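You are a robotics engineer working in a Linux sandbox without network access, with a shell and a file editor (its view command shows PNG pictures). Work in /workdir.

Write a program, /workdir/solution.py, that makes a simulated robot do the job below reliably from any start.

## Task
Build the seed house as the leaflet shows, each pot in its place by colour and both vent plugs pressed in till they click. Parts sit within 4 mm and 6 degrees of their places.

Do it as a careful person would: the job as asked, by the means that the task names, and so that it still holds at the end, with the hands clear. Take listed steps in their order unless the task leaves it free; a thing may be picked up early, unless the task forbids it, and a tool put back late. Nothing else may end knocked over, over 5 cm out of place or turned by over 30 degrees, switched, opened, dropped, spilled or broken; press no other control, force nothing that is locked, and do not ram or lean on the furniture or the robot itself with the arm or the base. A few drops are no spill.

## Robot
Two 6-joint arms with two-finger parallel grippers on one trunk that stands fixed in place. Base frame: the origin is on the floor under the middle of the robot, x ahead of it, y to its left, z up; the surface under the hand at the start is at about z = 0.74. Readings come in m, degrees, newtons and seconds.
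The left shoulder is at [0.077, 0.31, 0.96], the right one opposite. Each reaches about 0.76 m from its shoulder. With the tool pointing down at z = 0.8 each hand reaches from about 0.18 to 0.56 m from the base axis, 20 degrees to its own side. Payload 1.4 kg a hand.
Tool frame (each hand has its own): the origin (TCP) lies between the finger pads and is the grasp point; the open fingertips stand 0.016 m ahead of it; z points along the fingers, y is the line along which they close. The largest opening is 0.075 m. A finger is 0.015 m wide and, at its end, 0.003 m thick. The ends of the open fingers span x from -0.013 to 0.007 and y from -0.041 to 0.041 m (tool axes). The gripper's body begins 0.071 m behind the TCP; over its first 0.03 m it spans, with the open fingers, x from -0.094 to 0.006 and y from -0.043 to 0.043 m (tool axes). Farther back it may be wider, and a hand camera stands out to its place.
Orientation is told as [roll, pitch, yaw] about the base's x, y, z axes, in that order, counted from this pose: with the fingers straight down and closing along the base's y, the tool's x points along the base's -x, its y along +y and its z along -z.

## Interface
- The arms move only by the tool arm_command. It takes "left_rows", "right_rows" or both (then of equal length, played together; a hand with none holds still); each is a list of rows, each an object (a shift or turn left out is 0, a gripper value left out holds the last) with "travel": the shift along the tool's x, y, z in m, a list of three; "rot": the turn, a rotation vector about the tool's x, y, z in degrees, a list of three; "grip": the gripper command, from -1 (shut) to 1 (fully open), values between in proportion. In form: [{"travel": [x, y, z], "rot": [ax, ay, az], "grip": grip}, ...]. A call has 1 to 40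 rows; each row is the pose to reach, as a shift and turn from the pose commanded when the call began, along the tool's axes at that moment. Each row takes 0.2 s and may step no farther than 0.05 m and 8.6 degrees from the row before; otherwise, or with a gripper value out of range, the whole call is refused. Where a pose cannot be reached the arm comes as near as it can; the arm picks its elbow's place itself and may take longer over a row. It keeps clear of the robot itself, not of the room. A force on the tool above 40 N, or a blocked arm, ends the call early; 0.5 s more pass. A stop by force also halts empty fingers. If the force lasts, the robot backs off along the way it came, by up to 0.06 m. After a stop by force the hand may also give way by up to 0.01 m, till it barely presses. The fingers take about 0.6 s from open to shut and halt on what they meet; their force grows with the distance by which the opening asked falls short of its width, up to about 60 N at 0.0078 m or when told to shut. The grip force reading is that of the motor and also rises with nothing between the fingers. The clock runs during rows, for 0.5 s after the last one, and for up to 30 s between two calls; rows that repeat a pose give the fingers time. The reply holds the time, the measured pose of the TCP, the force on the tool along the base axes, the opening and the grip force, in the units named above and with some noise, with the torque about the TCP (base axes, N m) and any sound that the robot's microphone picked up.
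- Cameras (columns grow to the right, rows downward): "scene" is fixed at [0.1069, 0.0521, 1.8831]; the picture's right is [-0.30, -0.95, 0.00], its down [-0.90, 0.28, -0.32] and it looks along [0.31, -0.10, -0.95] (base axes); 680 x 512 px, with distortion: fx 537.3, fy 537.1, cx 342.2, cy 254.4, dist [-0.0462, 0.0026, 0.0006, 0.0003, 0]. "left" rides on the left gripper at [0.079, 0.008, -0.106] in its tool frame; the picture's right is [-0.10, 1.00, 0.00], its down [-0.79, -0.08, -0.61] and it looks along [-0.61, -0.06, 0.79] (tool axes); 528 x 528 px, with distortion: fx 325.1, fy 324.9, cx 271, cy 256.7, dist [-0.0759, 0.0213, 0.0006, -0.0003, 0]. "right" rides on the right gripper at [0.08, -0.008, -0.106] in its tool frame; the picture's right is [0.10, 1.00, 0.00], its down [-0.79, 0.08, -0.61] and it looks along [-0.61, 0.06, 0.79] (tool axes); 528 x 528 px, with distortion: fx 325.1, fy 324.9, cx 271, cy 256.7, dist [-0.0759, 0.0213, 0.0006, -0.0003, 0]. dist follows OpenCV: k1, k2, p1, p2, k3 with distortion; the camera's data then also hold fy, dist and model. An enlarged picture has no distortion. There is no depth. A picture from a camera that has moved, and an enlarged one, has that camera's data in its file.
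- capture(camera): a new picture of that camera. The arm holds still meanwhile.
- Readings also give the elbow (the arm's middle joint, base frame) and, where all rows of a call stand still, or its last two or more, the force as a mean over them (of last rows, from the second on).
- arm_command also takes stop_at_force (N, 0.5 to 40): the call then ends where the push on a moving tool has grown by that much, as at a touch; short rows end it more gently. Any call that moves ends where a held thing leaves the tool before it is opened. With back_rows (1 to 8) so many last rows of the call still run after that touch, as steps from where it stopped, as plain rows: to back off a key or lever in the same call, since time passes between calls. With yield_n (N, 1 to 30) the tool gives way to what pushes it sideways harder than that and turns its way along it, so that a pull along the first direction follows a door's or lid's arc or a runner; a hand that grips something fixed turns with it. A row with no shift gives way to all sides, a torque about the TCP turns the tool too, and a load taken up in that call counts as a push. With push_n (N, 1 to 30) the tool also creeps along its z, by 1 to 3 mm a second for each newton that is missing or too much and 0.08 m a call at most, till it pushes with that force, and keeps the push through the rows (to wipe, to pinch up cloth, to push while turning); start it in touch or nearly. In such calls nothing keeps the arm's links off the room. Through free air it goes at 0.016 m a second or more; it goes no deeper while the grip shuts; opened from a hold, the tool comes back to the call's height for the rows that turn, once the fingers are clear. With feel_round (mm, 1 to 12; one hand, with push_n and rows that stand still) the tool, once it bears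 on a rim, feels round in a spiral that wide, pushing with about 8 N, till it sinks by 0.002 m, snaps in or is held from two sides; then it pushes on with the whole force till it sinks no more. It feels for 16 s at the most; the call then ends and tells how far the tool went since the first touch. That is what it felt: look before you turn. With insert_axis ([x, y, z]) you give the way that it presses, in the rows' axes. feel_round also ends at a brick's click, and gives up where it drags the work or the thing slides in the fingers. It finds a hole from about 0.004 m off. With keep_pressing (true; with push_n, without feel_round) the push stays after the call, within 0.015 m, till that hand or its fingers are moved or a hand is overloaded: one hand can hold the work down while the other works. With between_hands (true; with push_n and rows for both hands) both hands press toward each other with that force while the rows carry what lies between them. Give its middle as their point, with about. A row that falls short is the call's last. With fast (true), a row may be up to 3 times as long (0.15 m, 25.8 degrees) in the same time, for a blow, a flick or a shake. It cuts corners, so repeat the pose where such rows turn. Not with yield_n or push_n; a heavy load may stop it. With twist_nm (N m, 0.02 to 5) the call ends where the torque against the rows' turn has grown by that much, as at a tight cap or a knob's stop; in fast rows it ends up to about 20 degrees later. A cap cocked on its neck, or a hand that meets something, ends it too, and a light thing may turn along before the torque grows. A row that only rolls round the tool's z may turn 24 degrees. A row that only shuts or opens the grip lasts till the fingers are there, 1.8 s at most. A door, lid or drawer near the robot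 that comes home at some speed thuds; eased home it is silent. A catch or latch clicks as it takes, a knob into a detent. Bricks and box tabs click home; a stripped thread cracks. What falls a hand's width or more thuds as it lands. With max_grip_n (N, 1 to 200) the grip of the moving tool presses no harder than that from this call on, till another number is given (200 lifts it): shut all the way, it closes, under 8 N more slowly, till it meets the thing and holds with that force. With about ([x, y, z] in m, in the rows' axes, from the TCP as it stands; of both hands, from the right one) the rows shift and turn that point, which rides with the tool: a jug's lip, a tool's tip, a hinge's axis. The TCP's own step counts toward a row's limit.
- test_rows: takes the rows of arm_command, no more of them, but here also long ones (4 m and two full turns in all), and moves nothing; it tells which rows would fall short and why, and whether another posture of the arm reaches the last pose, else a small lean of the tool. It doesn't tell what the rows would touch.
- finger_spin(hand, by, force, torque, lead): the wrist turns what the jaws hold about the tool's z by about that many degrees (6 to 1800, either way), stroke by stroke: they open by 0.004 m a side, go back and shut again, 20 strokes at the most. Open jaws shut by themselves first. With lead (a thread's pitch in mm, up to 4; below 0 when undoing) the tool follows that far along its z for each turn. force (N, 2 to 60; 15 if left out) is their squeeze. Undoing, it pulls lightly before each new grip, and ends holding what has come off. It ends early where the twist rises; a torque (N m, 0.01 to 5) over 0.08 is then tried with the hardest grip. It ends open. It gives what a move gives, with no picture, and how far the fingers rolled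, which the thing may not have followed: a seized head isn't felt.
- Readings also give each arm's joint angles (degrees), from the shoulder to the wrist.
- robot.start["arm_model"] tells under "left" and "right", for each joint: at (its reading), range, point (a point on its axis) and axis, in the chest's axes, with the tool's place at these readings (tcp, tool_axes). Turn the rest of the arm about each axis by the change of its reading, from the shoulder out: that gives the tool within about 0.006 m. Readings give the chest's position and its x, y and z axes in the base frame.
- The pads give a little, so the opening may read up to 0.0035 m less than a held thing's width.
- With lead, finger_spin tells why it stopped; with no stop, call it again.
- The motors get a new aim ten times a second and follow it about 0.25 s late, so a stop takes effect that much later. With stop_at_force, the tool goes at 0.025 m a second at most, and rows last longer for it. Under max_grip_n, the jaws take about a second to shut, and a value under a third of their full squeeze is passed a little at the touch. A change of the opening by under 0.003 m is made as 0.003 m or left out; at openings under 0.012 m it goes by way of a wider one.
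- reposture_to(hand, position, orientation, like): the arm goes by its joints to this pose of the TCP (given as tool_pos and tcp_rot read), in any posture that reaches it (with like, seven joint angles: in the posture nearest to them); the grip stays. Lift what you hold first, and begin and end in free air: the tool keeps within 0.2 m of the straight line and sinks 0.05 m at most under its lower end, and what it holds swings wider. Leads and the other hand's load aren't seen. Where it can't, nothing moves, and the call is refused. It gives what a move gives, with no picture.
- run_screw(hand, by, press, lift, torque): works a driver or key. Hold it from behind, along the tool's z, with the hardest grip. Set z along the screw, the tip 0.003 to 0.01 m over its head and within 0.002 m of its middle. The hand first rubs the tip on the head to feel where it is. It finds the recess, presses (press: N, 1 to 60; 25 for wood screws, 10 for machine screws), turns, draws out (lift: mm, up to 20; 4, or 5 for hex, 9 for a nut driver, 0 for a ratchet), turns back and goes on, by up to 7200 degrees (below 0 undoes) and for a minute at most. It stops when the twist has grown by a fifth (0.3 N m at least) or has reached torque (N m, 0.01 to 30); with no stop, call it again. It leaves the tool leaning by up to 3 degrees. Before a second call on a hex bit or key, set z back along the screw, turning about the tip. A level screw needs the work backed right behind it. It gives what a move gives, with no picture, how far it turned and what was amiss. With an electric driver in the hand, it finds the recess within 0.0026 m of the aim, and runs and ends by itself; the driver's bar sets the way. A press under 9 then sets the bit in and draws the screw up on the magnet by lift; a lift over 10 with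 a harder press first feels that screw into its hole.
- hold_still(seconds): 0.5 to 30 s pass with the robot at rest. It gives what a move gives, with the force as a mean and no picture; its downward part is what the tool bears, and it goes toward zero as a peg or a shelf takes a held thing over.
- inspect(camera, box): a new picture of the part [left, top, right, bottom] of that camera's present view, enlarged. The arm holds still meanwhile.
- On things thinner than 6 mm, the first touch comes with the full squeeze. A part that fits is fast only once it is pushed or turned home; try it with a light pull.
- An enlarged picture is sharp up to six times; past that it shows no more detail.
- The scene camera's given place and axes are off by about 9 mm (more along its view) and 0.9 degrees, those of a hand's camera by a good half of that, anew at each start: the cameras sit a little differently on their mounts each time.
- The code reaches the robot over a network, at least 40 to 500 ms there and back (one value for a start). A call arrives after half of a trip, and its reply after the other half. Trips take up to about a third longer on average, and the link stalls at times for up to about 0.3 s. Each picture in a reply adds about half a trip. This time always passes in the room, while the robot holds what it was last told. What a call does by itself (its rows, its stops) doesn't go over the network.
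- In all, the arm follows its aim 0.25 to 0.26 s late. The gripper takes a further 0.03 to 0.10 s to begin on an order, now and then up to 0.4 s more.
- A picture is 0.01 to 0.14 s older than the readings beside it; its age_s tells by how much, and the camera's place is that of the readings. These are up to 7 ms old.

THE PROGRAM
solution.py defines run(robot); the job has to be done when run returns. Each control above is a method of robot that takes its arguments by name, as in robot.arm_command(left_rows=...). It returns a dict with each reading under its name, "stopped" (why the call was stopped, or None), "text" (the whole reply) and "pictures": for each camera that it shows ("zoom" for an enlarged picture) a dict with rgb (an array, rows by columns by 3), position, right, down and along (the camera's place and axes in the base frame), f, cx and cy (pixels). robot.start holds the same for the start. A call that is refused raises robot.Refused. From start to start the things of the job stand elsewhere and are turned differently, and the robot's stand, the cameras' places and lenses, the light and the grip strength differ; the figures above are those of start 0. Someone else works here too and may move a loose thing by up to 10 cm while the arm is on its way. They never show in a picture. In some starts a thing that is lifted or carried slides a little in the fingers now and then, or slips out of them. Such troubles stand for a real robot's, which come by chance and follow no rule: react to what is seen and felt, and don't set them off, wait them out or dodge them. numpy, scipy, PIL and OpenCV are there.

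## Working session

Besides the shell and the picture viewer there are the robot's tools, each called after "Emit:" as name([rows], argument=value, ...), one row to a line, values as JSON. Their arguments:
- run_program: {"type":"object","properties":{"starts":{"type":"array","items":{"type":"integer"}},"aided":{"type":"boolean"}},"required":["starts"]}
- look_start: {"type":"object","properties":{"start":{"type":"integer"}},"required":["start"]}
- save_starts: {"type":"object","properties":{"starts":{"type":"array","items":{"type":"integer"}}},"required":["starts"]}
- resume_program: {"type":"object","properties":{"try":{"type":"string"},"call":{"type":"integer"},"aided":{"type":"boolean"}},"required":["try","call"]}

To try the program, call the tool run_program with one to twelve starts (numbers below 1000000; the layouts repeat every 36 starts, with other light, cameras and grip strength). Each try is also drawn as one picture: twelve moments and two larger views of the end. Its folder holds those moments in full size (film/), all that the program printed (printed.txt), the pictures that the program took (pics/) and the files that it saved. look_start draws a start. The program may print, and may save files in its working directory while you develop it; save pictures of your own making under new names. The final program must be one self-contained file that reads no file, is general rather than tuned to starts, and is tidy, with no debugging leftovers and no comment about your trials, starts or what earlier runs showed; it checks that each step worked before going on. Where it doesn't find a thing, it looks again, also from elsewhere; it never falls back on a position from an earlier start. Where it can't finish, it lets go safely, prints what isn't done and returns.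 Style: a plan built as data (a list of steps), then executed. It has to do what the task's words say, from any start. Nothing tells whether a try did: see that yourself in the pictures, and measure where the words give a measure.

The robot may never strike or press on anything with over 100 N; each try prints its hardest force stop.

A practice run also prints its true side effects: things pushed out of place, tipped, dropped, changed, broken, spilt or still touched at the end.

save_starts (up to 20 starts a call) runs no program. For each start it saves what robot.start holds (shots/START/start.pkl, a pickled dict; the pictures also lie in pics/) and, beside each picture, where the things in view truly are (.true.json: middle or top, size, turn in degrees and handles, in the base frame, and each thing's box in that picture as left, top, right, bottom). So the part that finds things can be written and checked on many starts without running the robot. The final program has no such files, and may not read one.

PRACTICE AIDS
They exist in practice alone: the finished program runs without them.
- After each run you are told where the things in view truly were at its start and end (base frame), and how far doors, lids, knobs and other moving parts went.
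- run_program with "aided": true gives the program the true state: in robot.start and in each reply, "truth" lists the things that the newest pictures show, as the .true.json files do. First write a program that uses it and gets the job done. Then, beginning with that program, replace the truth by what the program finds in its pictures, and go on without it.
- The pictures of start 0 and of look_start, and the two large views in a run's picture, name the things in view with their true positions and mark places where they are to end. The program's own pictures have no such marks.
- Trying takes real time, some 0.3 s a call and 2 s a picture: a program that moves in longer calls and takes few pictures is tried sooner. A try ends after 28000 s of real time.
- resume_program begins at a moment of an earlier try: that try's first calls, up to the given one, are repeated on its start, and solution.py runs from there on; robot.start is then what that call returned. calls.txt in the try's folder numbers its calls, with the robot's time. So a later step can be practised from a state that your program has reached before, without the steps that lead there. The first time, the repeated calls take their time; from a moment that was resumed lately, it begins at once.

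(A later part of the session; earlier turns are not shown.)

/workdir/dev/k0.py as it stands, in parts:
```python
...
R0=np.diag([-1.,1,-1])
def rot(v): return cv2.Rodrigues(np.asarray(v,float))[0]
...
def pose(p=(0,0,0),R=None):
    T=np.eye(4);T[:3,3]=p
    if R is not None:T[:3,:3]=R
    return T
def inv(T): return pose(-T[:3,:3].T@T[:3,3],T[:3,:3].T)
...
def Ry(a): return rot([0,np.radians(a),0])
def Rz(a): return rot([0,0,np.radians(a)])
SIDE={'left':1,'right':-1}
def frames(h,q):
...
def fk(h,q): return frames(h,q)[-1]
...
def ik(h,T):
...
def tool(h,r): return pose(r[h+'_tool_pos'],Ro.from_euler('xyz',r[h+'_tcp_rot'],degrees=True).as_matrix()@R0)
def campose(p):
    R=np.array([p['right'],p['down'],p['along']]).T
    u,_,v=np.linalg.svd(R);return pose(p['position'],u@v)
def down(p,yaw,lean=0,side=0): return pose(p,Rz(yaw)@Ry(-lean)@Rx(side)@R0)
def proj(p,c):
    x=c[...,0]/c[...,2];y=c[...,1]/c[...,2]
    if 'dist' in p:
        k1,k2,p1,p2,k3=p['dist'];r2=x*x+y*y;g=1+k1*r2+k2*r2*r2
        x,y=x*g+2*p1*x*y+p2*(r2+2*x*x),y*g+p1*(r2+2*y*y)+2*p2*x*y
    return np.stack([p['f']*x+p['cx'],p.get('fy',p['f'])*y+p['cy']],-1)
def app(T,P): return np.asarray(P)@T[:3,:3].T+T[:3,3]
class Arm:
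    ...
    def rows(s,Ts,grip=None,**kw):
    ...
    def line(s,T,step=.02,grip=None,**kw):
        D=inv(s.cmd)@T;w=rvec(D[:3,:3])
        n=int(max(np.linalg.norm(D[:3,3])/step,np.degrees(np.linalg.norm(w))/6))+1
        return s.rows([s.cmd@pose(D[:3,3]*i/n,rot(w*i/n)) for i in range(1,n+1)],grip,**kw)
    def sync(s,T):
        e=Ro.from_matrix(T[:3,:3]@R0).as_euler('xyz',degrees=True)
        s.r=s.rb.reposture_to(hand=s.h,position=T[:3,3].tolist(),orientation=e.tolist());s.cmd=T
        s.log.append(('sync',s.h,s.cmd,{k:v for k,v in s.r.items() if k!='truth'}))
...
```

View /workdir/pics/a.png

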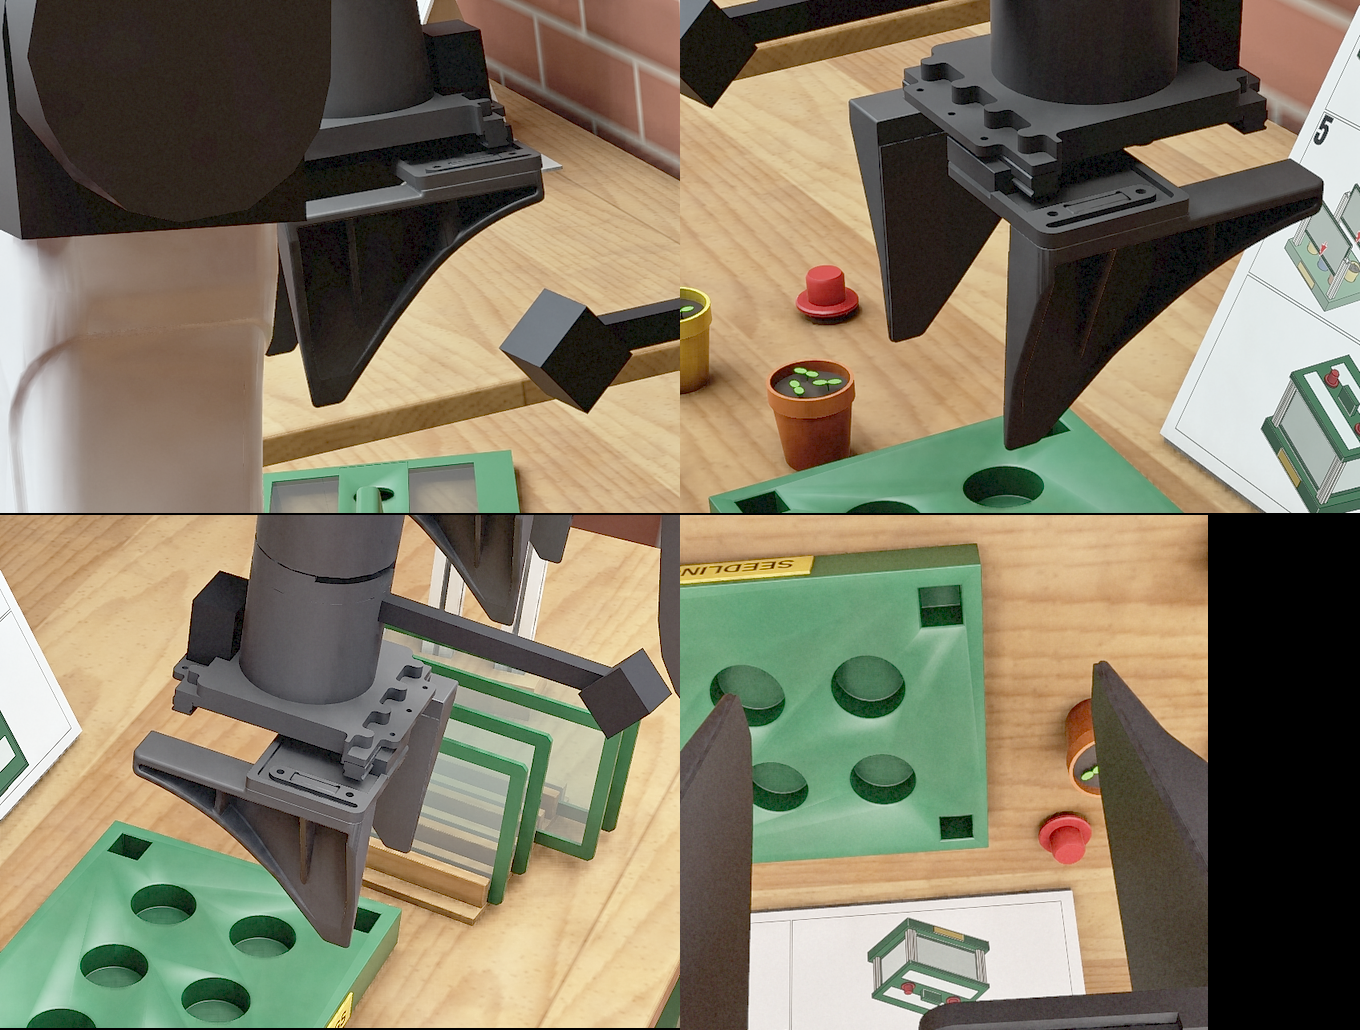

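View /workdir/pics/b.png

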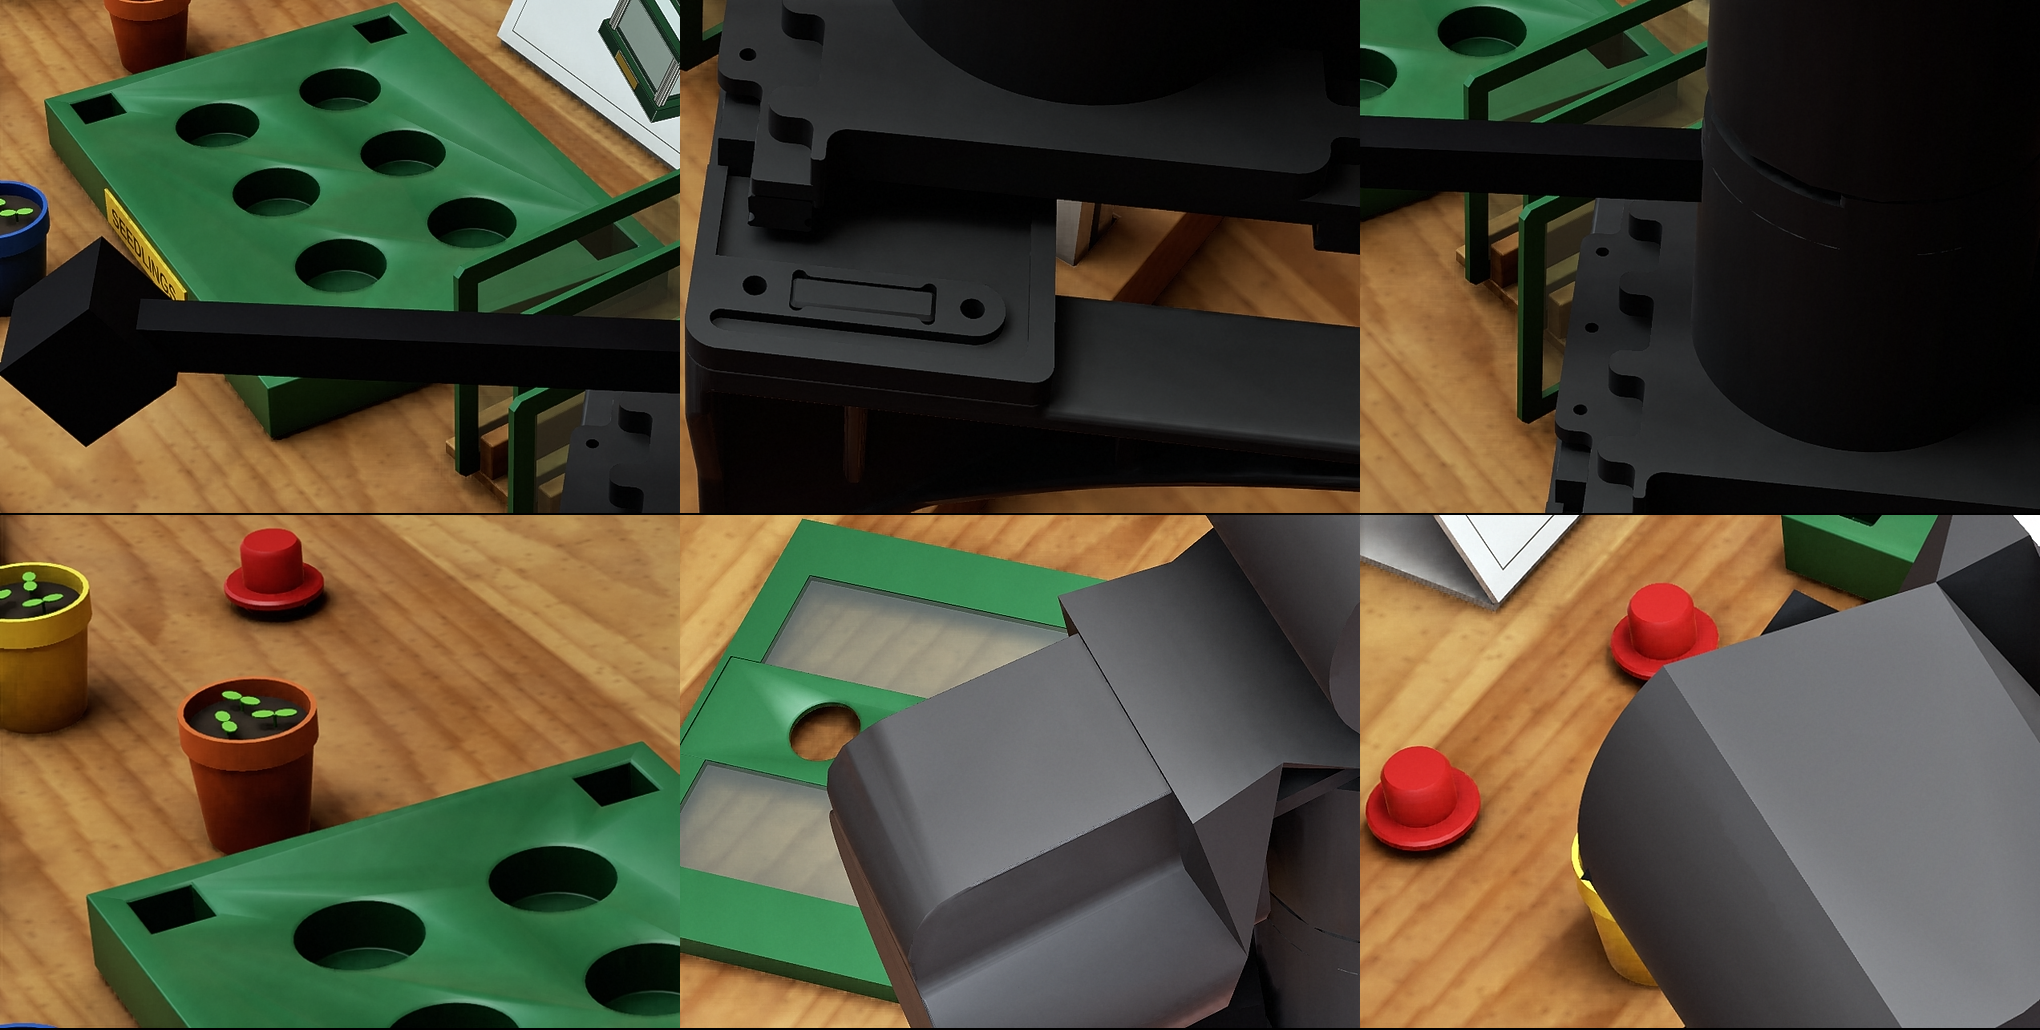

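```bash
cd /workdir; cat > dev/reach.py <<'E'
from k0 import *
import json
def ikv(h,p,R):
    z=R[...,2];W=p-.1663*z-.044*R[...,0]-[.06,.3*SIDE[h],.96]
    az=np.arctan2(W[...,1],W[...,0]);c,s=np.cos(az),np.sin(az)
    zr=z[...,0]*c+z[...,1]*s;zn=-z[...,0]*s+z[...,1]*c;pit=np.arctan2(-z[...,2],zr)
    a=np.hypot(W[...,0],W[...,1])-.02-.074*np.cos(pit);b=W[...,2]+.074*np.sin(pit)
    L1,L2=.264,np.hypot(.245,.06);d=np.hypot(a,b)
    e=np.arctan2(b,a)+np.arccos(np.clip((L1*L1+d*d-L2*L2)/(2*L1*d),-1,1))
    f=-np.arctan2(b-L1*np.sin(e),a-L1*np.cos(e))+np.arctan2(.06,.245)
    up=np.stack([np.sin(pit)*c,np.sin(pit)*s,np.cos(pit)],-1)
    roll=np.arctan2((R[...,1]*up).sum(-1),-(R[...,0]*up).sum(-1))
    return d,np.degrees(pit-f),np.degrees(roll)
def margin(h,p,R):
    d,q4,q6=ikv(h,p,R)
    return np.minimum(np.minimum((.5162-d)*1000,(88-abs(q4))*2),(118-abs(q6))*2)
def layout(s):
    d=pickle.load(open(f'shots/{s}/start.pkl','rb'));T={}
    for c in ['scene','left','right']:
        for t in json.load(open(f'shots/{s}/pics/000_{c}.true.json'))['things']: T[(t['name'],tuple(t['centre']))]=t
    es=[]
    for c in ['scene','left','right']:
        p=d['pictures'][c]
        X,Y=np.meshgrid(np.arange(0.05,.45,.004),np.arange(-.4,.5,.01),indexing='ij')
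        cc=app(inv(campose(p)),np.stack([X,Y,X*0+.74],-1));uv=proj(p,cc).astype('f');uv[np.hypot(cc[...,0],cc[...,1])>1.1*cc[...,2]]=-9
        im=cv2.remap(p['rgb'],uv[...,0],uv[...,1],cv2.INTER_LINEAR);hsv=cv2.cvtColor(im,cv2.COLOR_RGB2HSV)
        w=((hsv[...,0]>=12)&(hsv[...,0]<25)&(hsv[...,1]>70)&(hsv[...,2]>50)).mean(1)
        es.append(X[np.argmax(w>.5*w.max()),0] if w.max()>.15 else np.nan)
    return list(T.values()),es
if __name__=='__main__':
  for s in range(36):
    T,es=layout(s);g=lambda n:[t for t in T if t['name']==n];xe=np.nanmin(es)
    panes=g('long pane')+g('short pane');B=g('seed house base')[0]
    rc=np.mean([t['centre'] for t in panes],0)[:2];ry=panes[0]['yaw']
    obs=[app(pose(t['centre'],Rz(ry)),np.c_[np.linspace(-.5,.5,12)*t['size'][0],np.zeros(12),np.zeros(12)]) for t in panes]
    obs.append(app(pose((*rc,0),Rz(ry)),np.c_[np.linspace(-.06,.06,9),np.full(9,.075),np.zeros(9)]))
    obs+= [np.array(t['centre'])+[[0,.02,0]] for t in g('corner post')]
    obs=np.vstack(obs)[:,:2]
    X,Y,W=[a.ravel() for a in np.meshgrid(np.arange(.24,.55,.01),np.arange(-.3,.3,.01),np.arange(0,180,7.5))]
    c,sn=np.cos(np.radians(W)),np.sin(np.radians(W))
    dx,dy=obs[:,0]-X[:,None],obs[:,1]-Y[:,None]
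    clear=np.maximum(abs(dx*c[:,None]+dy*sn[:,None])-.125,abs(-dx*sn[:,None]+dy*c[:,None])-.095).min(1)
    ok=(clear>.02)&(X-.125*abs(c)-.095*abs(sn)>xe-.015);X,Y,W,c,sn=X[ok],Y[ok],W[ok],c[ok],sn[ok]
    RW=Ro.from_euler('z',W,degrees=True).as_matrix();C=np.c_[X,Y,0*X]
    def pane(t,slot,dy):
        best=np.full(len(X),-99.)
        for lean in range(-25,31,5):
          for off in (-.03,0,.03):
            G=pose((off,0,-.02),Ry(-lean)@R0)
            pk=-99
            for fl in (0,180):
                A=pose(np.array(t['centre'])+[0,0,.05],Rz(t['yaw']+fl))@G
                pk=max(pk,margin('right',A[:3,3]+[[0,0,0],[0,0,.04]],A[:3,:3]).min())
            for fl in (0,180):
                A=pose((*slot,.978),Rz(dy+fl))@G
                P=C+RW@A[:3,3];R=RW@A[:3,:3]
                best=np.maximum(best,np.minimum(pk,np.minimum(margin('right',P,R),margin('right',P-[0,0,.1],R))))
        return best
    def pair(ts,slots,dy):
        m=[[pane(t,sl,dy) for sl in slots] for t in ts]
        return np.maximum(np.minimum(m[0][0],m[1][1]),np.minimum(m[0][1],m[1][0]))
    ml=pair(g('long pane'),[(0,.075),(0,-.075)],0);ms=pair(g('short pane'),[(.105,0),(-.105,0)],90)
    m=np.minimum(ml,ms);i=np.argmax(m)
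    print(s,'edge',np.round(es,2),'base',B['centre'][:2],'rack',rc.round(2),'best',X[i].round(2),Y[i].round(2),W[i],'m',m[i].round(0),'n>5',(m>5).sum(),'sep',ml.max().round(0),ms.max().round(0))
E
python3 dev/reach.py
```

```text
0 edge [0.21 0.21 0.22] base [0.5, -0.016] rack [ 0.44 -0.24] best 0.31 -0.02 97.5 m 55.0 n>5 429 sep 97.0 92.0
1 edge [0.22 0.25 0.21] base [0.464, 0.05] rack [ 0.46 -0.17] best 0.32 0.03 0.0 m 40.0 n>5 77 sep 94.0 87.0
2 edge [0.2  0.17 0.19] base [0.495, 0.036] rack [ 0.4  -0.19] best 0.3 0.0 7.5 m 48.0 n>5 417 sep 95.0 91.0
3 edge [0.27 0.25 0.27] base [0.526, 0.065] rack [ 0.58 -0.13] best 0.36 -0.09 82.5 m 57.0 n>5 177 sep 78.0 59.0
4 edge [0.17 0.2  0.26] base [0.398, 0.046] rack [ 0.34 -0.2 ] best 0.29 0.0 7.5 m 51.0 n>5 612 sep 94.0 91.0
5 edge [0.22 0.24 0.26] base [0.464, 0.0] rack [ 0.39 -0.24] best 0.35 -0.04 172.5 m 52.0 n>5 492 sep 94.0 93.0
6 edge [0.2  0.22 0.2 ] base [0.446, -0.002] rack [ 0.47 -0.24] best 0.3 -0.03 97.5 m 58.0 n>5 513 sep 97.0 95.0
7 edge [0.21 0.18 0.24] base [0.431, -0.055] rack [ 0.45 -0.29] best 0.26 -0.12 90.0 m 69.0 n>5 1764 sep 98.0 96.0
8 edge [0.2  0.24 0.21] base [0.428, 0.064] rack [ 0.47 -0.13] best 0.32 -0.3 0.0 m 27.0 n>5 10 sep 95.0 66.0
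9 edge [0.17 0.22 0.21] base [0.412, 0.085] rack [ 0.52 -0.13] best 0.26 -0.13 90.0 m 68.0 n>5 841 sep 98.0 95.0
10 edge [0.19 0.23 0.23] base [0.489, -0.073] rack [ 0.51 -0.29] best 0.29 -0.14 82.5 m 69.0 n>5 2110 sep 98.0 96.0
11 edge [0.27 0.27 0.27] base [0.502, 0.098] rack [ 0.46 -0.14] best 0.38 0.06 0.0 m -8.0 n>5 0 sep 40.0 33.0
12 edge [0.2  0.23 0.26] base [0.358, 0.001] rack [ 0.36 -0.23] best 0.31 -0.03 0.0 m 57.0 n>5 708 sep 94.0 91.0
13 edge [0.2  0.34 0.22] base [0.324, 0.095] rack [ 0.52 -0.08] best 0.28 -0.07 90.0 m 56.0 n>5 73 sep 95.0 56.0
14 edge [0.19 0.17 0.25] base [0.432, -0.007] rack [ 0.43 -0.24] best 0.29 -0.05 0.0 m 62.0 n>5 1016 sep 98.0 95.0
15 edge [0.32 0.32 0.33] base [0.536, 0.06] rack [ 0.46 -0.18] best 0.42 0.05 97.5 m -26.0 n>5 0 sep 33.0 20.0
16 edge [0.21 0.23 0.25] base [0.5, -0.011] rack [ 0.44 -0.23] best 0.31 -0.02 97.5 m 55.0 n>5 383 sep 97.0 92.0
17 edge [0.18 0.19 0.27] base [0.309, -0.035] rack [ 0.47 -0.25] best 0.27 -0.11 90.0 m 69.0 n>5 1188 sep 98.0 96.0
18 edge [0.21 0.22 0.2 ] base [0.494, 0.136] rack [ 0.45 -0.09] best 0.35 -0.3 135.0 m 66.0 n>5 34 sep 88.0 92.0
19 edge [0.19 0.22 0.19] base [0.445, 0.155] rack [ 0.37 -0.07] best 0.3 -0.3 97.5 m 34.0 n>5 6 sep 34.0 92.0
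20 edge [0.19 0.27 0.21] base [0.457, 0.088] rack [ 0.45 -0.13] best 0.32 -0.29 172.5 m 34.0 n>5 27 sep 95.0 71.0
21 edge [0.28 0.29 0.25] base [0.282, 0.041] rack [ 0.39 -0.18] best 0.37 0.02 0.0 m 16.0 n>5 17 sep 64.0 59.0
22 edge [0.21 0.27 0.23] base [0.464, 0.088] rack [ 0.44 -0.15] best 0.32 0.05 0.0 m 28.0 n>5 24 sep 90.0 65.0
23 edge [0.25 0.25 0.26] base [0.503, -0.016] rack [ 0.54 -0.24] best 0.33 -0.06 90.0 m 59.0 n>5 289 sep 97.0 94.0
24 edge [0.19 0.19 0.19] base [0.501, 0.153] rack [ 0.32 -0.09] best 0.47 -0.3 45.0 m 43.0 n>5 141 sep 91.0 93.0
25 edge [0.19 0.23 0.23] base [0.37, 0.107] rack [ 0.48 -0.11] best 0.28 0.01 90.0 m 36.0 n>5 13 sep 95.0 68.0
26 edge [0.23 0.23 0.27] base [0.47, 0.042] rack [ 0.42 -0.19] best 0.34 0.01 0.0 m 44.0 n>5 99 sep 88.0 81.0
27 edge [0.19 0.21 0.2 ] base [0.548, -0.061] rack [ 0.43 -0.3 ] best 0.32 -0.08 172.5 m 62.0 n>5 1569 sep 98.0 96.0
28 edge [0.24 0.23 0.23] base [0.501, 0.047] rack [ 0.42 -0.19] best 0.34 0.01 0.0 m 44.0 n>5 77 sep 88.0 81.0
29 edge [0.18 0.23 0.21] base [0.388, 0.013] rack [ 0.39 -0.18] best 0.3 0.0 7.5 m 48.0 n>5 337 sep 92.0 90.0
30 edge [0.19 0.25 0.17] base [0.421, -0.001] rack [ 0.42 -0.24] best 0.29 -0.04 0.0 m 62.0 n>5 1161 sep 98.0 95.0
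31 edge [0.18 0.2  0.23] base [0.403, -0.061] rack [ 0.48 -0.29] best 0.29 -0.18 75.0 m 70.0 n>5 2068 sep 98.0 96.0
32 edge [0.22 0.2  0.22] base [0.46, 0.095] rack [ 0.52 -0.14] best 0.3 -0.14 82.5 m 68.0 n>5 303 sep 97.0 90.0
33 edge [0.19 0.2  0.23] base [0.414, 0.1] rack [ 0.43 -0.13] best 0.31 0.05 7.5 m 32.0 n>5 32 sep 89.0 72.0
34 edge [0.21 0.21 0.21] base [0.464, 0.0] rack [ 0.4  -0.22] best 0.31 0.0 97.5 m 52.0 n>5 333 sep 93.0 89.0
35 edge [0.2  0.21 0.23] base [0.493, -0.004] rack [ 0.53 -0.23] best 0.31 -0.17 75.0 m 69.0 n>5 1257 sep 98.0 96.0
```

```bash
cd /workdir; cat > dev/t4.py <<'E'
from k0 import *
def jac(h,q):
    F=frames(h,q);p=F[-1][:3,3];J=np.zeros((6,6))
    for j,a in enumerate([2,1,1,1,2,0]):
        w=F[j][:3,a];J[:3,j]=np.cross(w,p-F[j][:3,3]);J[3:,j]=w
    return J
if __name__=='__main__':
  for s in (12,4,29):
    L=pickle.load(open(f'runs/005_start{s}/log.pkl','rb'))
    for h in SIDE:
        X=[];Y=[];dr=[];qp=None
        for l in L:
            if l[0]=='move' and l[1]==h:
                r=l[3];q=ik(h,tool(h,r));qc=ik(h,l[2])
                X.append(q-qc);Y.append(jac(h,q).T@np.r_[r[h+'_force'],r[h+'_wrist_torque']]);dr.append(qc-qp if qp is not None else qc*0);qp=qc
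        X,Y,dr=np.array(X),np.array(Y),np.array(dr)
        print(s,h,'kp',np.array([np.polyfit(np.radians(X[:,j]),Y[:,j],1)[0] for j in range(6)]).round(0),'corr',np.array([np.corrcoef(X[:,j],Y[:,j])[0,1] for j in range(6)]).round(2))
        if s==12 and h=='left':
            for j in range(6): print(j,sorted([(round(a),round(b,2)) for a,b in zip(dr[:,j].tolist(),X[:,j].tolist()) if abs(a)>1]))
E
python3 dev/t4.py
```

```text
12 left kp [  4. -32. 109. -35.   7.  12.] corr [ 0.03 -0.6   0.51 -0.21  0.33  0.42]
0 [(-28, 0.12), (-23, 0.02), (-23, 0.22), (-18, 0.12), (-13, 0.3), (-6, -0.03), (-1, -0.0), (3, -0.24), (3, -0.2), (14, -0.22), (15, -0.26), (16, -0.25), (24, -0.1), (29, 0.01), (69, -0.31)]
1 [(-27, 0.82), (-21, 1.39), (-9, 1.15), (-6, 0.99), (-4, 0.94), (2, -0.95), (2, -0.71), (2, -0.21), (3, -0.8), (3, -0.71), (5, -0.58), (8, -0.7), (11, -0.66), (16, -0.84)]
2 [(-18, 0.46), (-16, 0.4), (-13, 0.79), (-8, 0.59), (-7, 0.59), (-6, 0.46), (-6, 0.85), (-4, 0.61), (2, -0.11), (5, -0.74), (6, -0.43), (7, -0.39), (12, -0.62), (29, -0.8), (33, -1.04)]
3 [(-25, 0.85), (-15, 0.64), (-8, 0.67), (-7, 0.54), (-5, 0.73), (-5, 0.76), (-4, 0.29), (-3, 0.65), (2, -0.39), (2, -0.16), (5, -0.28), (8, -0.6), (12, -0.28), (16, -0.42), (21, -1.17)]
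4 [(-31, 0.46), (-22, 0.61), (-19, 0.56), (-16, 0.35), (-16, 0.51), (-11, 0.39), (-2, 0.43), (8, -0.44), (10, -0.27), (15, -0.39), (20, -0.58), (21, -0.59), (29, -0.19), (31, -0.28)]
5 [(-172, 0.64), (-146, 0.63), (-123, 0.28), (-113, 0.55), (-16, 0.25), (14, -0.91), (61, -0.3), (62, -0.45), (69, -0.63), (76, -0.54), (83, -0.51), (84, -0.13), (91, -0.37), (121, -0.5)]
12 right kp [ 44. -32. 109. -82.   2.   6.] corr [ 0.42 -0.54  0.68 -0.52  0.06  0.29]
4 left kp [ 61. -22. 140. -53.  -3.  15.] corr [ 0.72 -0.44  0.79 -0.49 -0.25  0.62]
4 right kp [  32.  -59.  140. -121.    1.    8.] corr [ 0.34 -0.75  0.82 -0.61  0.04  0.34]
29 left kp [ 48. -17.  74. -70.   1.   8.] corr [ 0.5  -0.33  0.52 -0.49  0.09  0.3 ]
29 right kp [ 10. -34. 115. -60.   1.  13.] corr [ 0.08 -0.54  0.72 -0.35  0.05  0.55]
```

```bash
cd /workdir; cat > dev/e3.py <<'E'
def run(robot):
    log=[];h='right';a=Arm(robot,h,log);rng=np.random.default_rng(2)
    mode={-90:'A',-83:'B',-1:'C'}[int([t for t in robot.start['truth'] if t['name']=='seed house base'][0]['yaw'])]
    A=Arm(robot,'left',log);A.sync(down((.27,.45,.96),20))
    T0=down((.34,0,.93),20);a.sync(T0);tip=(0,0,.11)
    b=np.array([.28,.85,.65,.6,.45,.5]);out=[]
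    def err(T): 
        t=tool(h,a.r);return (app(t,tip)-app(T,tip))*1000
    for k in range(12):
        T=pose(rng.uniform(-.02,.02,3)*(1 if k%3==0 else .1))@T0@pose(R=rot(rng.normal(0,.05 if k%3==0 else .005,3)));T0=T
        qs=ik(h,T);es=[]
        for it in range(5):
            q=ik(h,tool(h,a.r));qc=ik(h,a.cmd);e=qs-q
            if mode in 'AC':
                lead=(qc-q)*np.sign(e);g=.85 if mode=='A' else 1.
                n=np.where(abs(e)<.05,qc,qs+np.sign(e)*np.maximum(lead,g*b if it<1 else (g-.15)*b))
                if it==0 and k%3==0: a.line(fk(h,n))
                a.rows([fk(h,n)]*(2 if mode=='A' else 4))
            else:
                c=qs if it==0 else qc+e*.8
                if it==0: a.line(fk(h,c))
                amp=[1.6,-1.4,1.2,-1.05,.9,-.75,.6,-.4,0]
                a.rows([fk(h,c+b*x) for x in amp for _ in (0,1)])
            es.append(np.linalg.norm(err(T)[:2]).round(1).item());last=err(T)
        a.r=robot.hold_still(seconds=1);log.append(('hold',h,a.cmd,a.r))
        print(es,last.round(1),err(T).round(1),(qs-ik(h,tool(h,a.r))).round(2))
    pickle.dump(log,open('log.pkl','wb'))
E
cat dev/k0.py dev/e3.py > solution.py
```

```text
(no output)
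```

Emit:
run_program(starts=[12,4,29], aided=true)

```text
start 12: the program ran to its end; ended at 89 s after 78 calls; force stops 0; side effects: none; picture: runs/007_start12/film.png
truly, at the start (base frame, m): seed house base middle [0.358, 0.001, 0.754], turned -90.0 degrees; seedling pot middle [0.207, 0.155, 0.763], turned 63.0 degrees; seedling pot middle [0.371, 0.18, 0.763], turned -43.0 degrees; seedling pot middle [0.185, 0.26, 0.763], turned -68.0 degrees; seedling pot middle [0.371, 0.256, 0.763], turned 51.0 degrees; seedling pot middle [0.257, 0.255, 0.763], turned 89.0 degrees; seedling pot middle [0.292, 0.179, 0.763], turned 156.0 degrees; corner post middle [0.42, -0.386, 0.808], turned -56.0 degrees; corner post middle [0.463, -0.357, 0.808], turned -56.0 degrees; corner post middle [0.377, -0.415, 0.808], turned -56.0 degrees; corner post middle [0.334, -0.444, 0.808], turned -56.0 degrees; long pane middle [0.355, -0.281, 0.796], turned 0.0 degrees; long pane middle [0.355, -0.245, 0.796], turned 0.0 degrees; short pane middle [0.355, -0.209, 0.796], turned 0.0 degrees; short pane middle [0.355, -0.173, 0.796], turned 0.0 degrees; seed house roof middle [0.261, 0.432, 0.758], turned 86.0 degrees
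truly, at the end (base frame, m): seed house base middle [0.358, 0.001, 0.754], turned -90.0 degrees; seedling pot middle [0.207, 0.155, 0.763], turned 63.0 degrees; seedling pot middle [0.371, 0.18, 0.763], turned -43.0 degrees; seedling pot middle [0.185, 0.26, 0.763], turned -68.0 degrees; seedling pot middle [0.371, 0.256, 0.763], turned 51.0 degrees; seedling pot middle [0.257, 0.255, 0.763], turned 89.0 degrees; seedling pot middle [0.292, 0.179, 0.763], turned 156.0 degrees; corner post middle [0.42, -0.386, 0.808], turned -56.0 degrees; corner post middle [0.463, -0.357, 0.808], turned -56.0 degrees; corner post middle [0.377, -0.415, 0.808], turned -56.0 degrees; corner post middle [0.334, -0.444, 0.808], turned -56.0 degrees; long pane middle [0.355, -0.281, 0.796], turned 0.0 degrees; long pane middle [0.355, -0.245, 0.796], turned 0.0 degrees; short pane middle [0.355, -0.209, 0.796], turned 0.0 degrees; short pane middle [0.355, -0.173, 0.796], turned 0.0 degrees; seed house roof middle [0.261, 0.432, 0.758], turned 86.0 degrees
[4.1, 0.9, 1.8, 1.1, 0.7] [-0.7 -0.1 -0.2] [-0.6 -0.1 -0.2] [ 0.12 -0.12  0.06 -0.12 -0.23 -0.02]
[0.8, 1.0, 2.3, 1.5, 1.9] [-1.4 -1.3 -0.5] [-1.4 -1.3 -0.6] [-0.   -0.02 -0.19 -0.12  0.01  0.05]
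[2.9, 4.4, 2.4, 1.7, 2.2] [-2.1 -0.7 -0.9] [-2.1 -0.7 -0.9] [-0.18 -0.02 -0.21 -0.09  0.06  0.09]
[2.9, 2.2, 1.3, 1.3, 2.7] [-2.2 -1.5 -0.2] [-1.9 -1.6 -0.2] [ 0.05  0.03 -0.22 -0.21 -0.11  0.28]
[2.3, 1.4, 0.7, 1.5, 0.6] [-0.3 -0.5  0.5] [-0.3 -0.6  0.4] [ 0.05  0.31 -0.39  0.17 -0.02  0.08]
[1.3, 4.5, 1.3, 1.1, 0.3] [0.1 0.3 1. ] [-0.   0.3  1. ] [ 0.05  0.33 -0.28  0.17 -0.1  -0.05]
[1.8, 2.2, 0.9, 1.4, 0.9] [0.9 0.1 1. ] [ 0.9 -0.1  1. ] [ 0.02  0.05  0.2  -0.11  0.09  0.01]
[0.5, 0.9, 0.4, 0.6, 0.5] [-0.5  0.  -1.7] [-0.1 -0.9 -2. ] [-0.    0.08 -0.57  0.38  0.2  -0.41]
[0.7, 0.9, 1.8, 2.0, 0.3] [ 0.2 -0.2 -0. ] [ 0.2 -0.1 -0. ] [ 0.09 -0.03  0.02 -0.02 -0.08  0.01]
[2.5, 0.3, 1.8, 1.6, 0.9] [ 0.8 -0.3 -0. ] [ 0.8 -0.3 -0. ] [ 0.12  0.05 -0.09  0.11 -0.03  0.13]
[0.2, 1.2, 1.4, 2.4, 1.8] [0.7 1.7 0.4] [0.5 1.6 0.5] [-0.02 -0.14  0.34 -0.04 -0.13 -0.14]
[2.7, 0.6, 2.3, 0.9, 1.9] [-1.1 -1.5 -1.1] [-1.1 -1.5 -1.1] [ 0.02 -0.01 -0.29 -0.04  0.06 -0.03]

start 4: the program ran to its end; ended at 292 s after 86 calls; force stops 0; side effects: none; picture: runs/007_start4/film.png
truly, at the start (base frame, m): seed house base middle [0.398, 0.046, 0.754], turned -83.0 degrees; seedling pot middle [0.212, 0.17, 0.763], turned -101.0 degrees; seedling pot middle [0.421, 0.23, 0.763], turned -43.0 degrees; seedling pot middle [0.238, 0.259, 0.763], turned 14.0 degrees; seedling pot middle [0.415, 0.32, 0.763], turned 88.0 degrees; seedling pot middle [0.312, 0.326, 0.763], turned -145.0 degrees; seedling pot middle [0.325, 0.231, 0.763], turned 131.0 degrees; corner post middle [0.399, -0.359, 0.808], turned -110.0 degrees; corner post middle [0.448, -0.376, 0.808], turned -110.0 degrees; corner post middle [0.35, -0.341, 0.808], turned -110.0 degrees; corner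 post middle [0.301, -0.323, 0.808], turned -110.0 degrees; long pane middle [0.342, -0.25, 0.796], turned -2.0 degrees; long pane middle [0.343, -0.214, 0.796], turned -2.0 degrees; short pane middle [0.344, -0.178, 0.796], turned -2.0 degrees; short pane middle [0.346, -0.142, 0.796], turned -2.0 degrees; seed house roof middle [0.41, 0.468, 0.758], turned -1.0 degrees
truly, at the end (base frame, m): seed house base middle [0.398, 0.046, 0.754], turned -83.0 degrees; seedling pot middle [0.212, 0.17, 0.763], turned -101.0 degrees; seedling pot middle [0.421, 0.23, 0.763], turned -43.0 degrees; seedling pot middle [0.238, 0.259, 0.763], turned 14.0 degrees; seedling pot middle [0.415, 0.32, 0.763], turned 88.0 degrees; seedling pot middle [0.312, 0.326, 0.763], turned -145.0 degrees; seedling pot middle [0.325, 0.231, 0.763], turned 131.0 degrees; corner post middle [0.399, -0.359, 0.808], turned -110.0 degrees; corner post middle [0.448, -0.376, 0.808], turned -110.0 degrees; corner post middle [0.301, -0.323, 0.808], turned -110.0 degrees; long pane middle [0.342, -0.25, 0.796], turned -2.0 degrees; long pane middle [0.343, -0.214, 0.796], turned -2.0 degrees; short pane middle [0.344, -0.178, 0.796], turned -2.0 degrees; short pane middle [0.346, -0.142, 0.796], turned -2.0 degrees; seed house roof middle [0.41, 0.468, 0.758], turned -1.0 degrees; vent plug middle [0.558, 0.167, 0.752], turned -51.0 degrees
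[2.5, 2.7, 1.4, 0.2, 2.0] [1.6 1.2 1.1] [1.6 1.3 1.2] [-0.05 -0.06  0.47 -0.06  0.1  -0.09]
[1.4, 0.4, 1.1, 2.8, 2.2] [1.8 1.2 4. ] [1.8 1.2 4. ] [ 0.05  0.25  0.61 -0.31 -0.03  0.17]
[2.4, 1.7, 1.7, 1.8, 2.2] [1.6 1.4 3.1] [1.6 1.4 3.1] [ 0.   -0.01  0.81 -0.41  0.02 -0.16]
[1.2, 2.5, 0.9, 0.9, 0.9] [-0.4  0.8  0.3] [-0.2  0.9  0.3] [-0.1   0.13 -0.12  0.14 -0.02 -0.09]
[2.7, 1.8, 0.4, 0.8, 0.5] [ 0.5 -0.1  0.3] [0.4 0.  0.4] [ 0.06 -0.14  0.31 -0.2  -0.06  0.19]
[0.2, 1.4, 0.5, 0.8, 1.8] [-1.  -1.5 -0.8] [-1.  -1.5 -0.7] [ 0.08 -0.15  0.01 -0.24 -0.03  0.11]
[2.7, 0.8, 0.8, 1.2, 0.9] [0.6 0.7 1.9] [0.5 0.7 1.9] [ 0.01  0.34 -0.07  0.08 -0.04 -0.13]
[0.8, 1.9, 0.4, 2.7, 2.0] [-1.3 -1.6 -1.4] [-1.3 -1.4 -1.3] [-0.03  0.17 -0.59  0.2   0.09  0.06]
[0.7, 0.6, 3.2, 3.0, 0.5] [-0.2  0.5  0.9] [-0.2  0.5  1. ] [ 0.01  0.12  0.01 -0.03 -0.12  0.02]
[1.5, 0.5, 1.3, 0.3, 0.6] [-0.5 -0.4  0.4] [-0.5 -0.4  0.4] [-0.03 -0.16  0.32 -0.34  0.04 -0.01]
[0.5, 2.4, 0.8, 1.5, 0.3] [ 0.  -0.3  0.1] [ 0.  -0.3  0.2] [ 0.05  0.21 -0.28  0.16 -0.03  0.04]
[0.8, 1.9, 1.6, 1.7, 0.7] [-0.6  0.4  0.6] [-0.4  0.5  0.7] [-0.06  0.08  0.02 -0.03 -0.04 -0.04]

start 29: the program ran to its end; ended at 121 s after 78 calls; force stops 0; side effects: none; picture: runs/007_start29/film.png
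truly, at the start (base frame, m): seed house base middle [0.388, 0.013, 0.754], turned -1.0 degrees; seedling pot middle [0.219, 0.148, 0.763], turned -88.0 degrees; seedling pot middle [0.481, 0.173, 0.763], turned -72.0 degrees; seedling pot middle [0.228, 0.219, 0.763], turned -47.0 degrees; seedling pot middle [0.465, 0.279, 0.763], turned 102.0 degrees; seedling pot middle [0.409, 0.185, 0.763], turned 103.0 degrees; seedling pot middle [0.305, 0.184, 0.763], turned 97.0 degrees; corner post middle [0.362, -0.324, 0.808], turned -90.0 degrees; corner post middle [0.414, -0.324, 0.808], turned -90.0 degrees; corner post middle [0.31, -0.324, 0.808], turned -90.0 degrees; corner post middle [0.258, -0.323, 0.808], turned -94.0 degrees; long pane middle [0.397, -0.237, 0.796], turned 6.0 degrees; long pane middle [0.394, -0.202, 0.796], turned 6.0 degrees; short pane middle [0.39, -0.166, 0.796], turned 6.0 degrees; short pane middle [0.387, -0.13, 0.796], turned 6.0 degrees; seed house roof middle [0.381, 0.458, 0.758], turned 81.0 degrees
truly, at the end (base frame, m): seed house base middle [0.388, 0.013, 0.754], turned -1.0 degrees; seedling pot middle [0.219, 0.148, 0.763], turned -88.0 degrees; seedling pot middle [0.481, 0.173, 0.763], turned -72.0 degrees; seedling pot middle [0.228, 0.219, 0.763], turned -47.0 degrees; seedling pot middle [0.465, 0.279, 0.763], turned 102.0 degrees; seedling pot middle [0.409, 0.185, 0.763], turned 103.0 degrees; seedling pot middle [0.305, 0.184, 0.763], turned 97.0 degrees; corner post middle [0.362, -0.324, 0.808], turned -90.0 degrees; corner post middle [0.414, -0.324, 0.808], turned -90.0 degrees; corner post middle [0.31, -0.324, 0.808], turned -90.0 degrees; corner post middle [0.258, -0.323, 0.808], turned -94.0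 degrees; long pane middle [0.397, -0.237, 0.796], turned 6.0 degrees; long pane middle [0.394, -0.202, 0.796], turned 6.0 degrees; short pane middle [0.39, -0.166, 0.796], turned 6.0 degrees; short pane middle [0.387, -0.13, 0.796], turned 6.0 degrees; seed house roof middle [0.381, 0.458, 0.758], turned 81.0 degrees
[6.0, 1.8, 0.9, 1.0, 0.8] [-0.8 -0.1 -3.5] [-0.9 -0.1 -3.4] [-0.14 -0.16 -0.53  0.47  0.08  0.04]
[3.9, 1.7, 0.7, 1.9, 0.8] [0.7 0.5 0.1] [0.8 0.6 0.2] [-0.   -0.02  0.11  0.05  0.06 -0.36]
[1.5, 1.3, 1.1, 1.4, 2.1] [-2.1 -0.5 -1. ] [-2.  -0.4 -0.9] [-0.13  0.01 -0.3   0.01 -0.03  0.02]
[3.1, 2.5, 0.9, 2.1, 3.3] [-3.2 -0.8 -1.8] [-3.2 -0.7 -1.8] [-0.12  0.02 -0.59  0.12 -0.17  0.01]
[2.5, 2.6, 0.4, 1.0, 1.0] [-0.3 -1.  -1.5] [-0.3 -1.1 -1.6] [ 0.08 -0.13 -0.19  0.08  0.03 -0.07]
[1.3, 0.3, 1.9, 1.3, 1.7] [-0.4  1.6 -0.8] [-0.4  1.7 -0.8] [-0.18 -0.08 -0.04  0.22 -0.06 -0.17]
[1.2, 0.3, 1.2, 3.4, 0.9] [-0.6  0.6  1. ] [-0.4  1.   1.2] [-0.13  0.07  0.18 -0.13  0.02 -0.35]
[0.4, 2.6, 1.6, 0.1, 1.6] [-1.6 -0.2  0. ] [-1.6 -0.2  0. ] [-0.16  0.18 -0.3   0.03  0.05  0.02]
[0.6, 2.2, 1.7, 0.2, 0.9] [-0.7  0.6  0.3] [-0.6  0.7  0.3] [-0.14 -0.18  0.35 -0.25  0.01 -0.02]
[1.6, 1.9, 0.9, 0.4, 1.9] [1.2 1.4 1.3] [1.2 1.4 1.3] [-0.13 -0.1   0.56 -0.14  0.12  0.16]
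[3.0, 1.1, 1.9, 2.9, 3.0] [-2.7  1.3 -0.3] [-2.7  1.4 -0.3] [-0.22 -0.06 -0.07 -0.07 -0.25 -0.33]
[1.3, 0.4, 1.3, 2.4, 0.5] [ 0.4  0.3 -1.1] [ 0.4  0.3 -1.2] [ 0.02 -0.23  0.09  0.08 -0.01 -0.05]
```

```bash
cd /workdir; cat > dev/t5.py <<'E'
from k0 import *
import matplotlib; matplotlib.use('Agg'); import matplotlib.pyplot as plt
f,ax=plt.subplots(6,3,figsize=(16,13))
for c,(run) in enumerate(['007_start29','005_start29','007_start12']):
    L=[l for l in pickle.load(open(f'runs/{run}/log.pkl','rb')) if l[0]=='move' and l[1]=='right']
    if c==1: L=L[15:63]
    q=np.array([ik('right',tool('right',l[3])) for l in L]);qc=np.array([ik('right',l[2]) for l in L])
    for j in range(6):
        if c<2: n=slice(0,34 if c==0 else 99);ax[j,c].plot(qc[n,j],'.-');ax[j,c].plot(q[n,j],'.-');ax[j,c].grid()
        else: ax[j,c].plot(np.clip(np.diff(q[:,j]),-1,1),(qc-q)[1:,j],'.');ax[j,c].grid()
plt.tight_layout();plt.savefig('pics/a.png',dpi=90)
E
python3 dev/t5.py
```

```text
Traceback (most recent call last):
  File "/workdir/dev/t5.py", line 2, in <module>
    import matplotlib; matplotlib.use('Agg'); import matplotlib.pyplot as plt
    ^^^^^^^^^^^^^^^^^
ModuleNotFoundError: No module named 'matplotlib'
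```

View /workdir/pics/a.png

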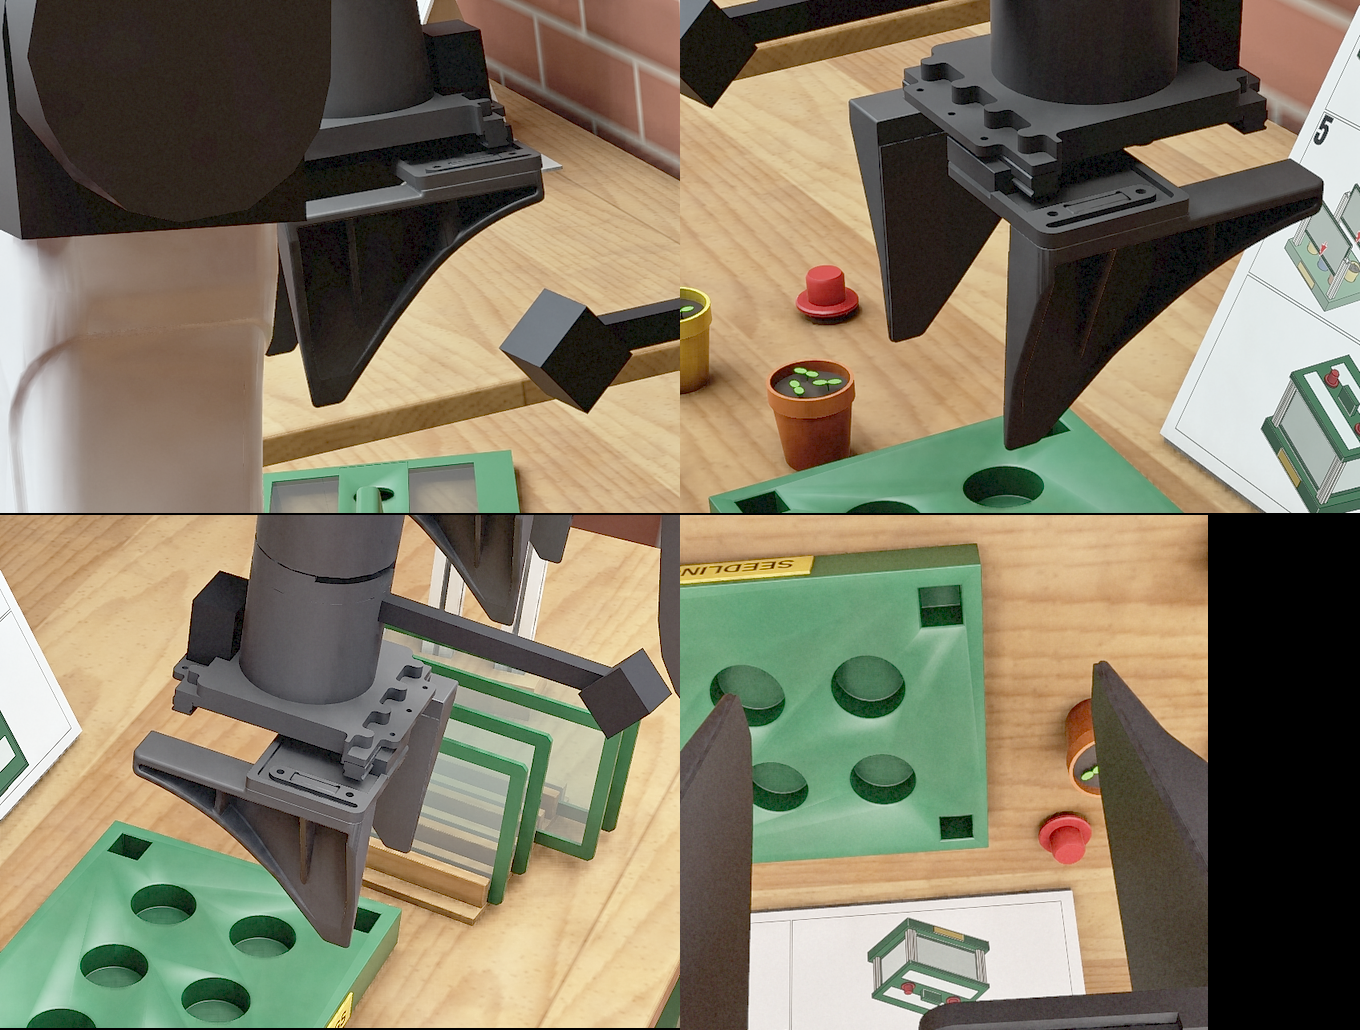

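```bash
cd /workdir; cat > dev/plot.py <<'E'
import numpy as np,cv2
def panel(series,w=480,h=190,lines=True,title=''):
    im=np.full((h,w,3),255,'u1');X=np.concatenate([s[0] for s in series]);Y=np.concatenate([s[1] for s in series])
    x0,x1,y0,y1=X.min(),X.max()+1e-9,Y.min(),Y.max()+1e-9
    f=lambda x,y:(int(45+(x-x0)/(x1-x0)*(w-55)),int(h-14-(y-y0)/(y1-y0)*(h-24)))
    for y in np.linspace(y0,y1,5): cv2.line(im,f(x0,y),f(x1,y),(220,220,220));cv2.putText(im,'%.2f'%y,(0,f(x0,y)[1]+4),0,.38,(0,0,0))
    for x in np.linspace(x0,x1,5): cv2.line(im,f(x,y0),f(x,y1),(220,220,220));cv2.putText(im,'%.2f'%x,(f(x,y0)[0]-20,h-2),0,.38,(0,0,0))
    for (xs,ys),c in zip(series,[(200,0,0),(0,0,220),(0,150,0),(0,150,200),(150,0,150),(0,0,0)]):
        P=[f(x,y) for x,y in zip(xs,ys)]
        for p in P: cv2.circle(im,p,2,c,-1)
        if lines: cv2.polylines(im,[np.array(P)],False,c,1,cv2.LINE_AA)
    cv2.putText(im,title,(50,12),0,.45,(0,0,0));return im
E
cat > dev/t5.py <<'E'
from k0 import *
from plot import panel
cols=[]
for c,(run) in enumerate(['007_start29','005_start29','007_start12']):
    L=[l for l in pickle.load(open(f'runs/{run}/log.pkl','rb')) if l[0]=='move' and l[1]=='right']
    if c==1: L=L[15:63]
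    q=np.array([ik('right',tool('right',l[3])) for l in L]);qc=np.array([ik('right',l[2]) for l in L]);t=np.arange(len(q))
    n=slice(1,16) if c==0 else slice(0,99)
    cols.append(np.vstack([panel([(t[n],qc[n,j]),(t[n],q[n,j])]) if c<2 else panel([(np.clip(np.diff(q[:,j]),-1,1),(qc-q)[1:,j])],lines=False) for j in range(6)]))
cv2.imwrite('pics/a.png',np.hstack(cols))
E
python3 dev/t5.py
```

```text
(no output)
```

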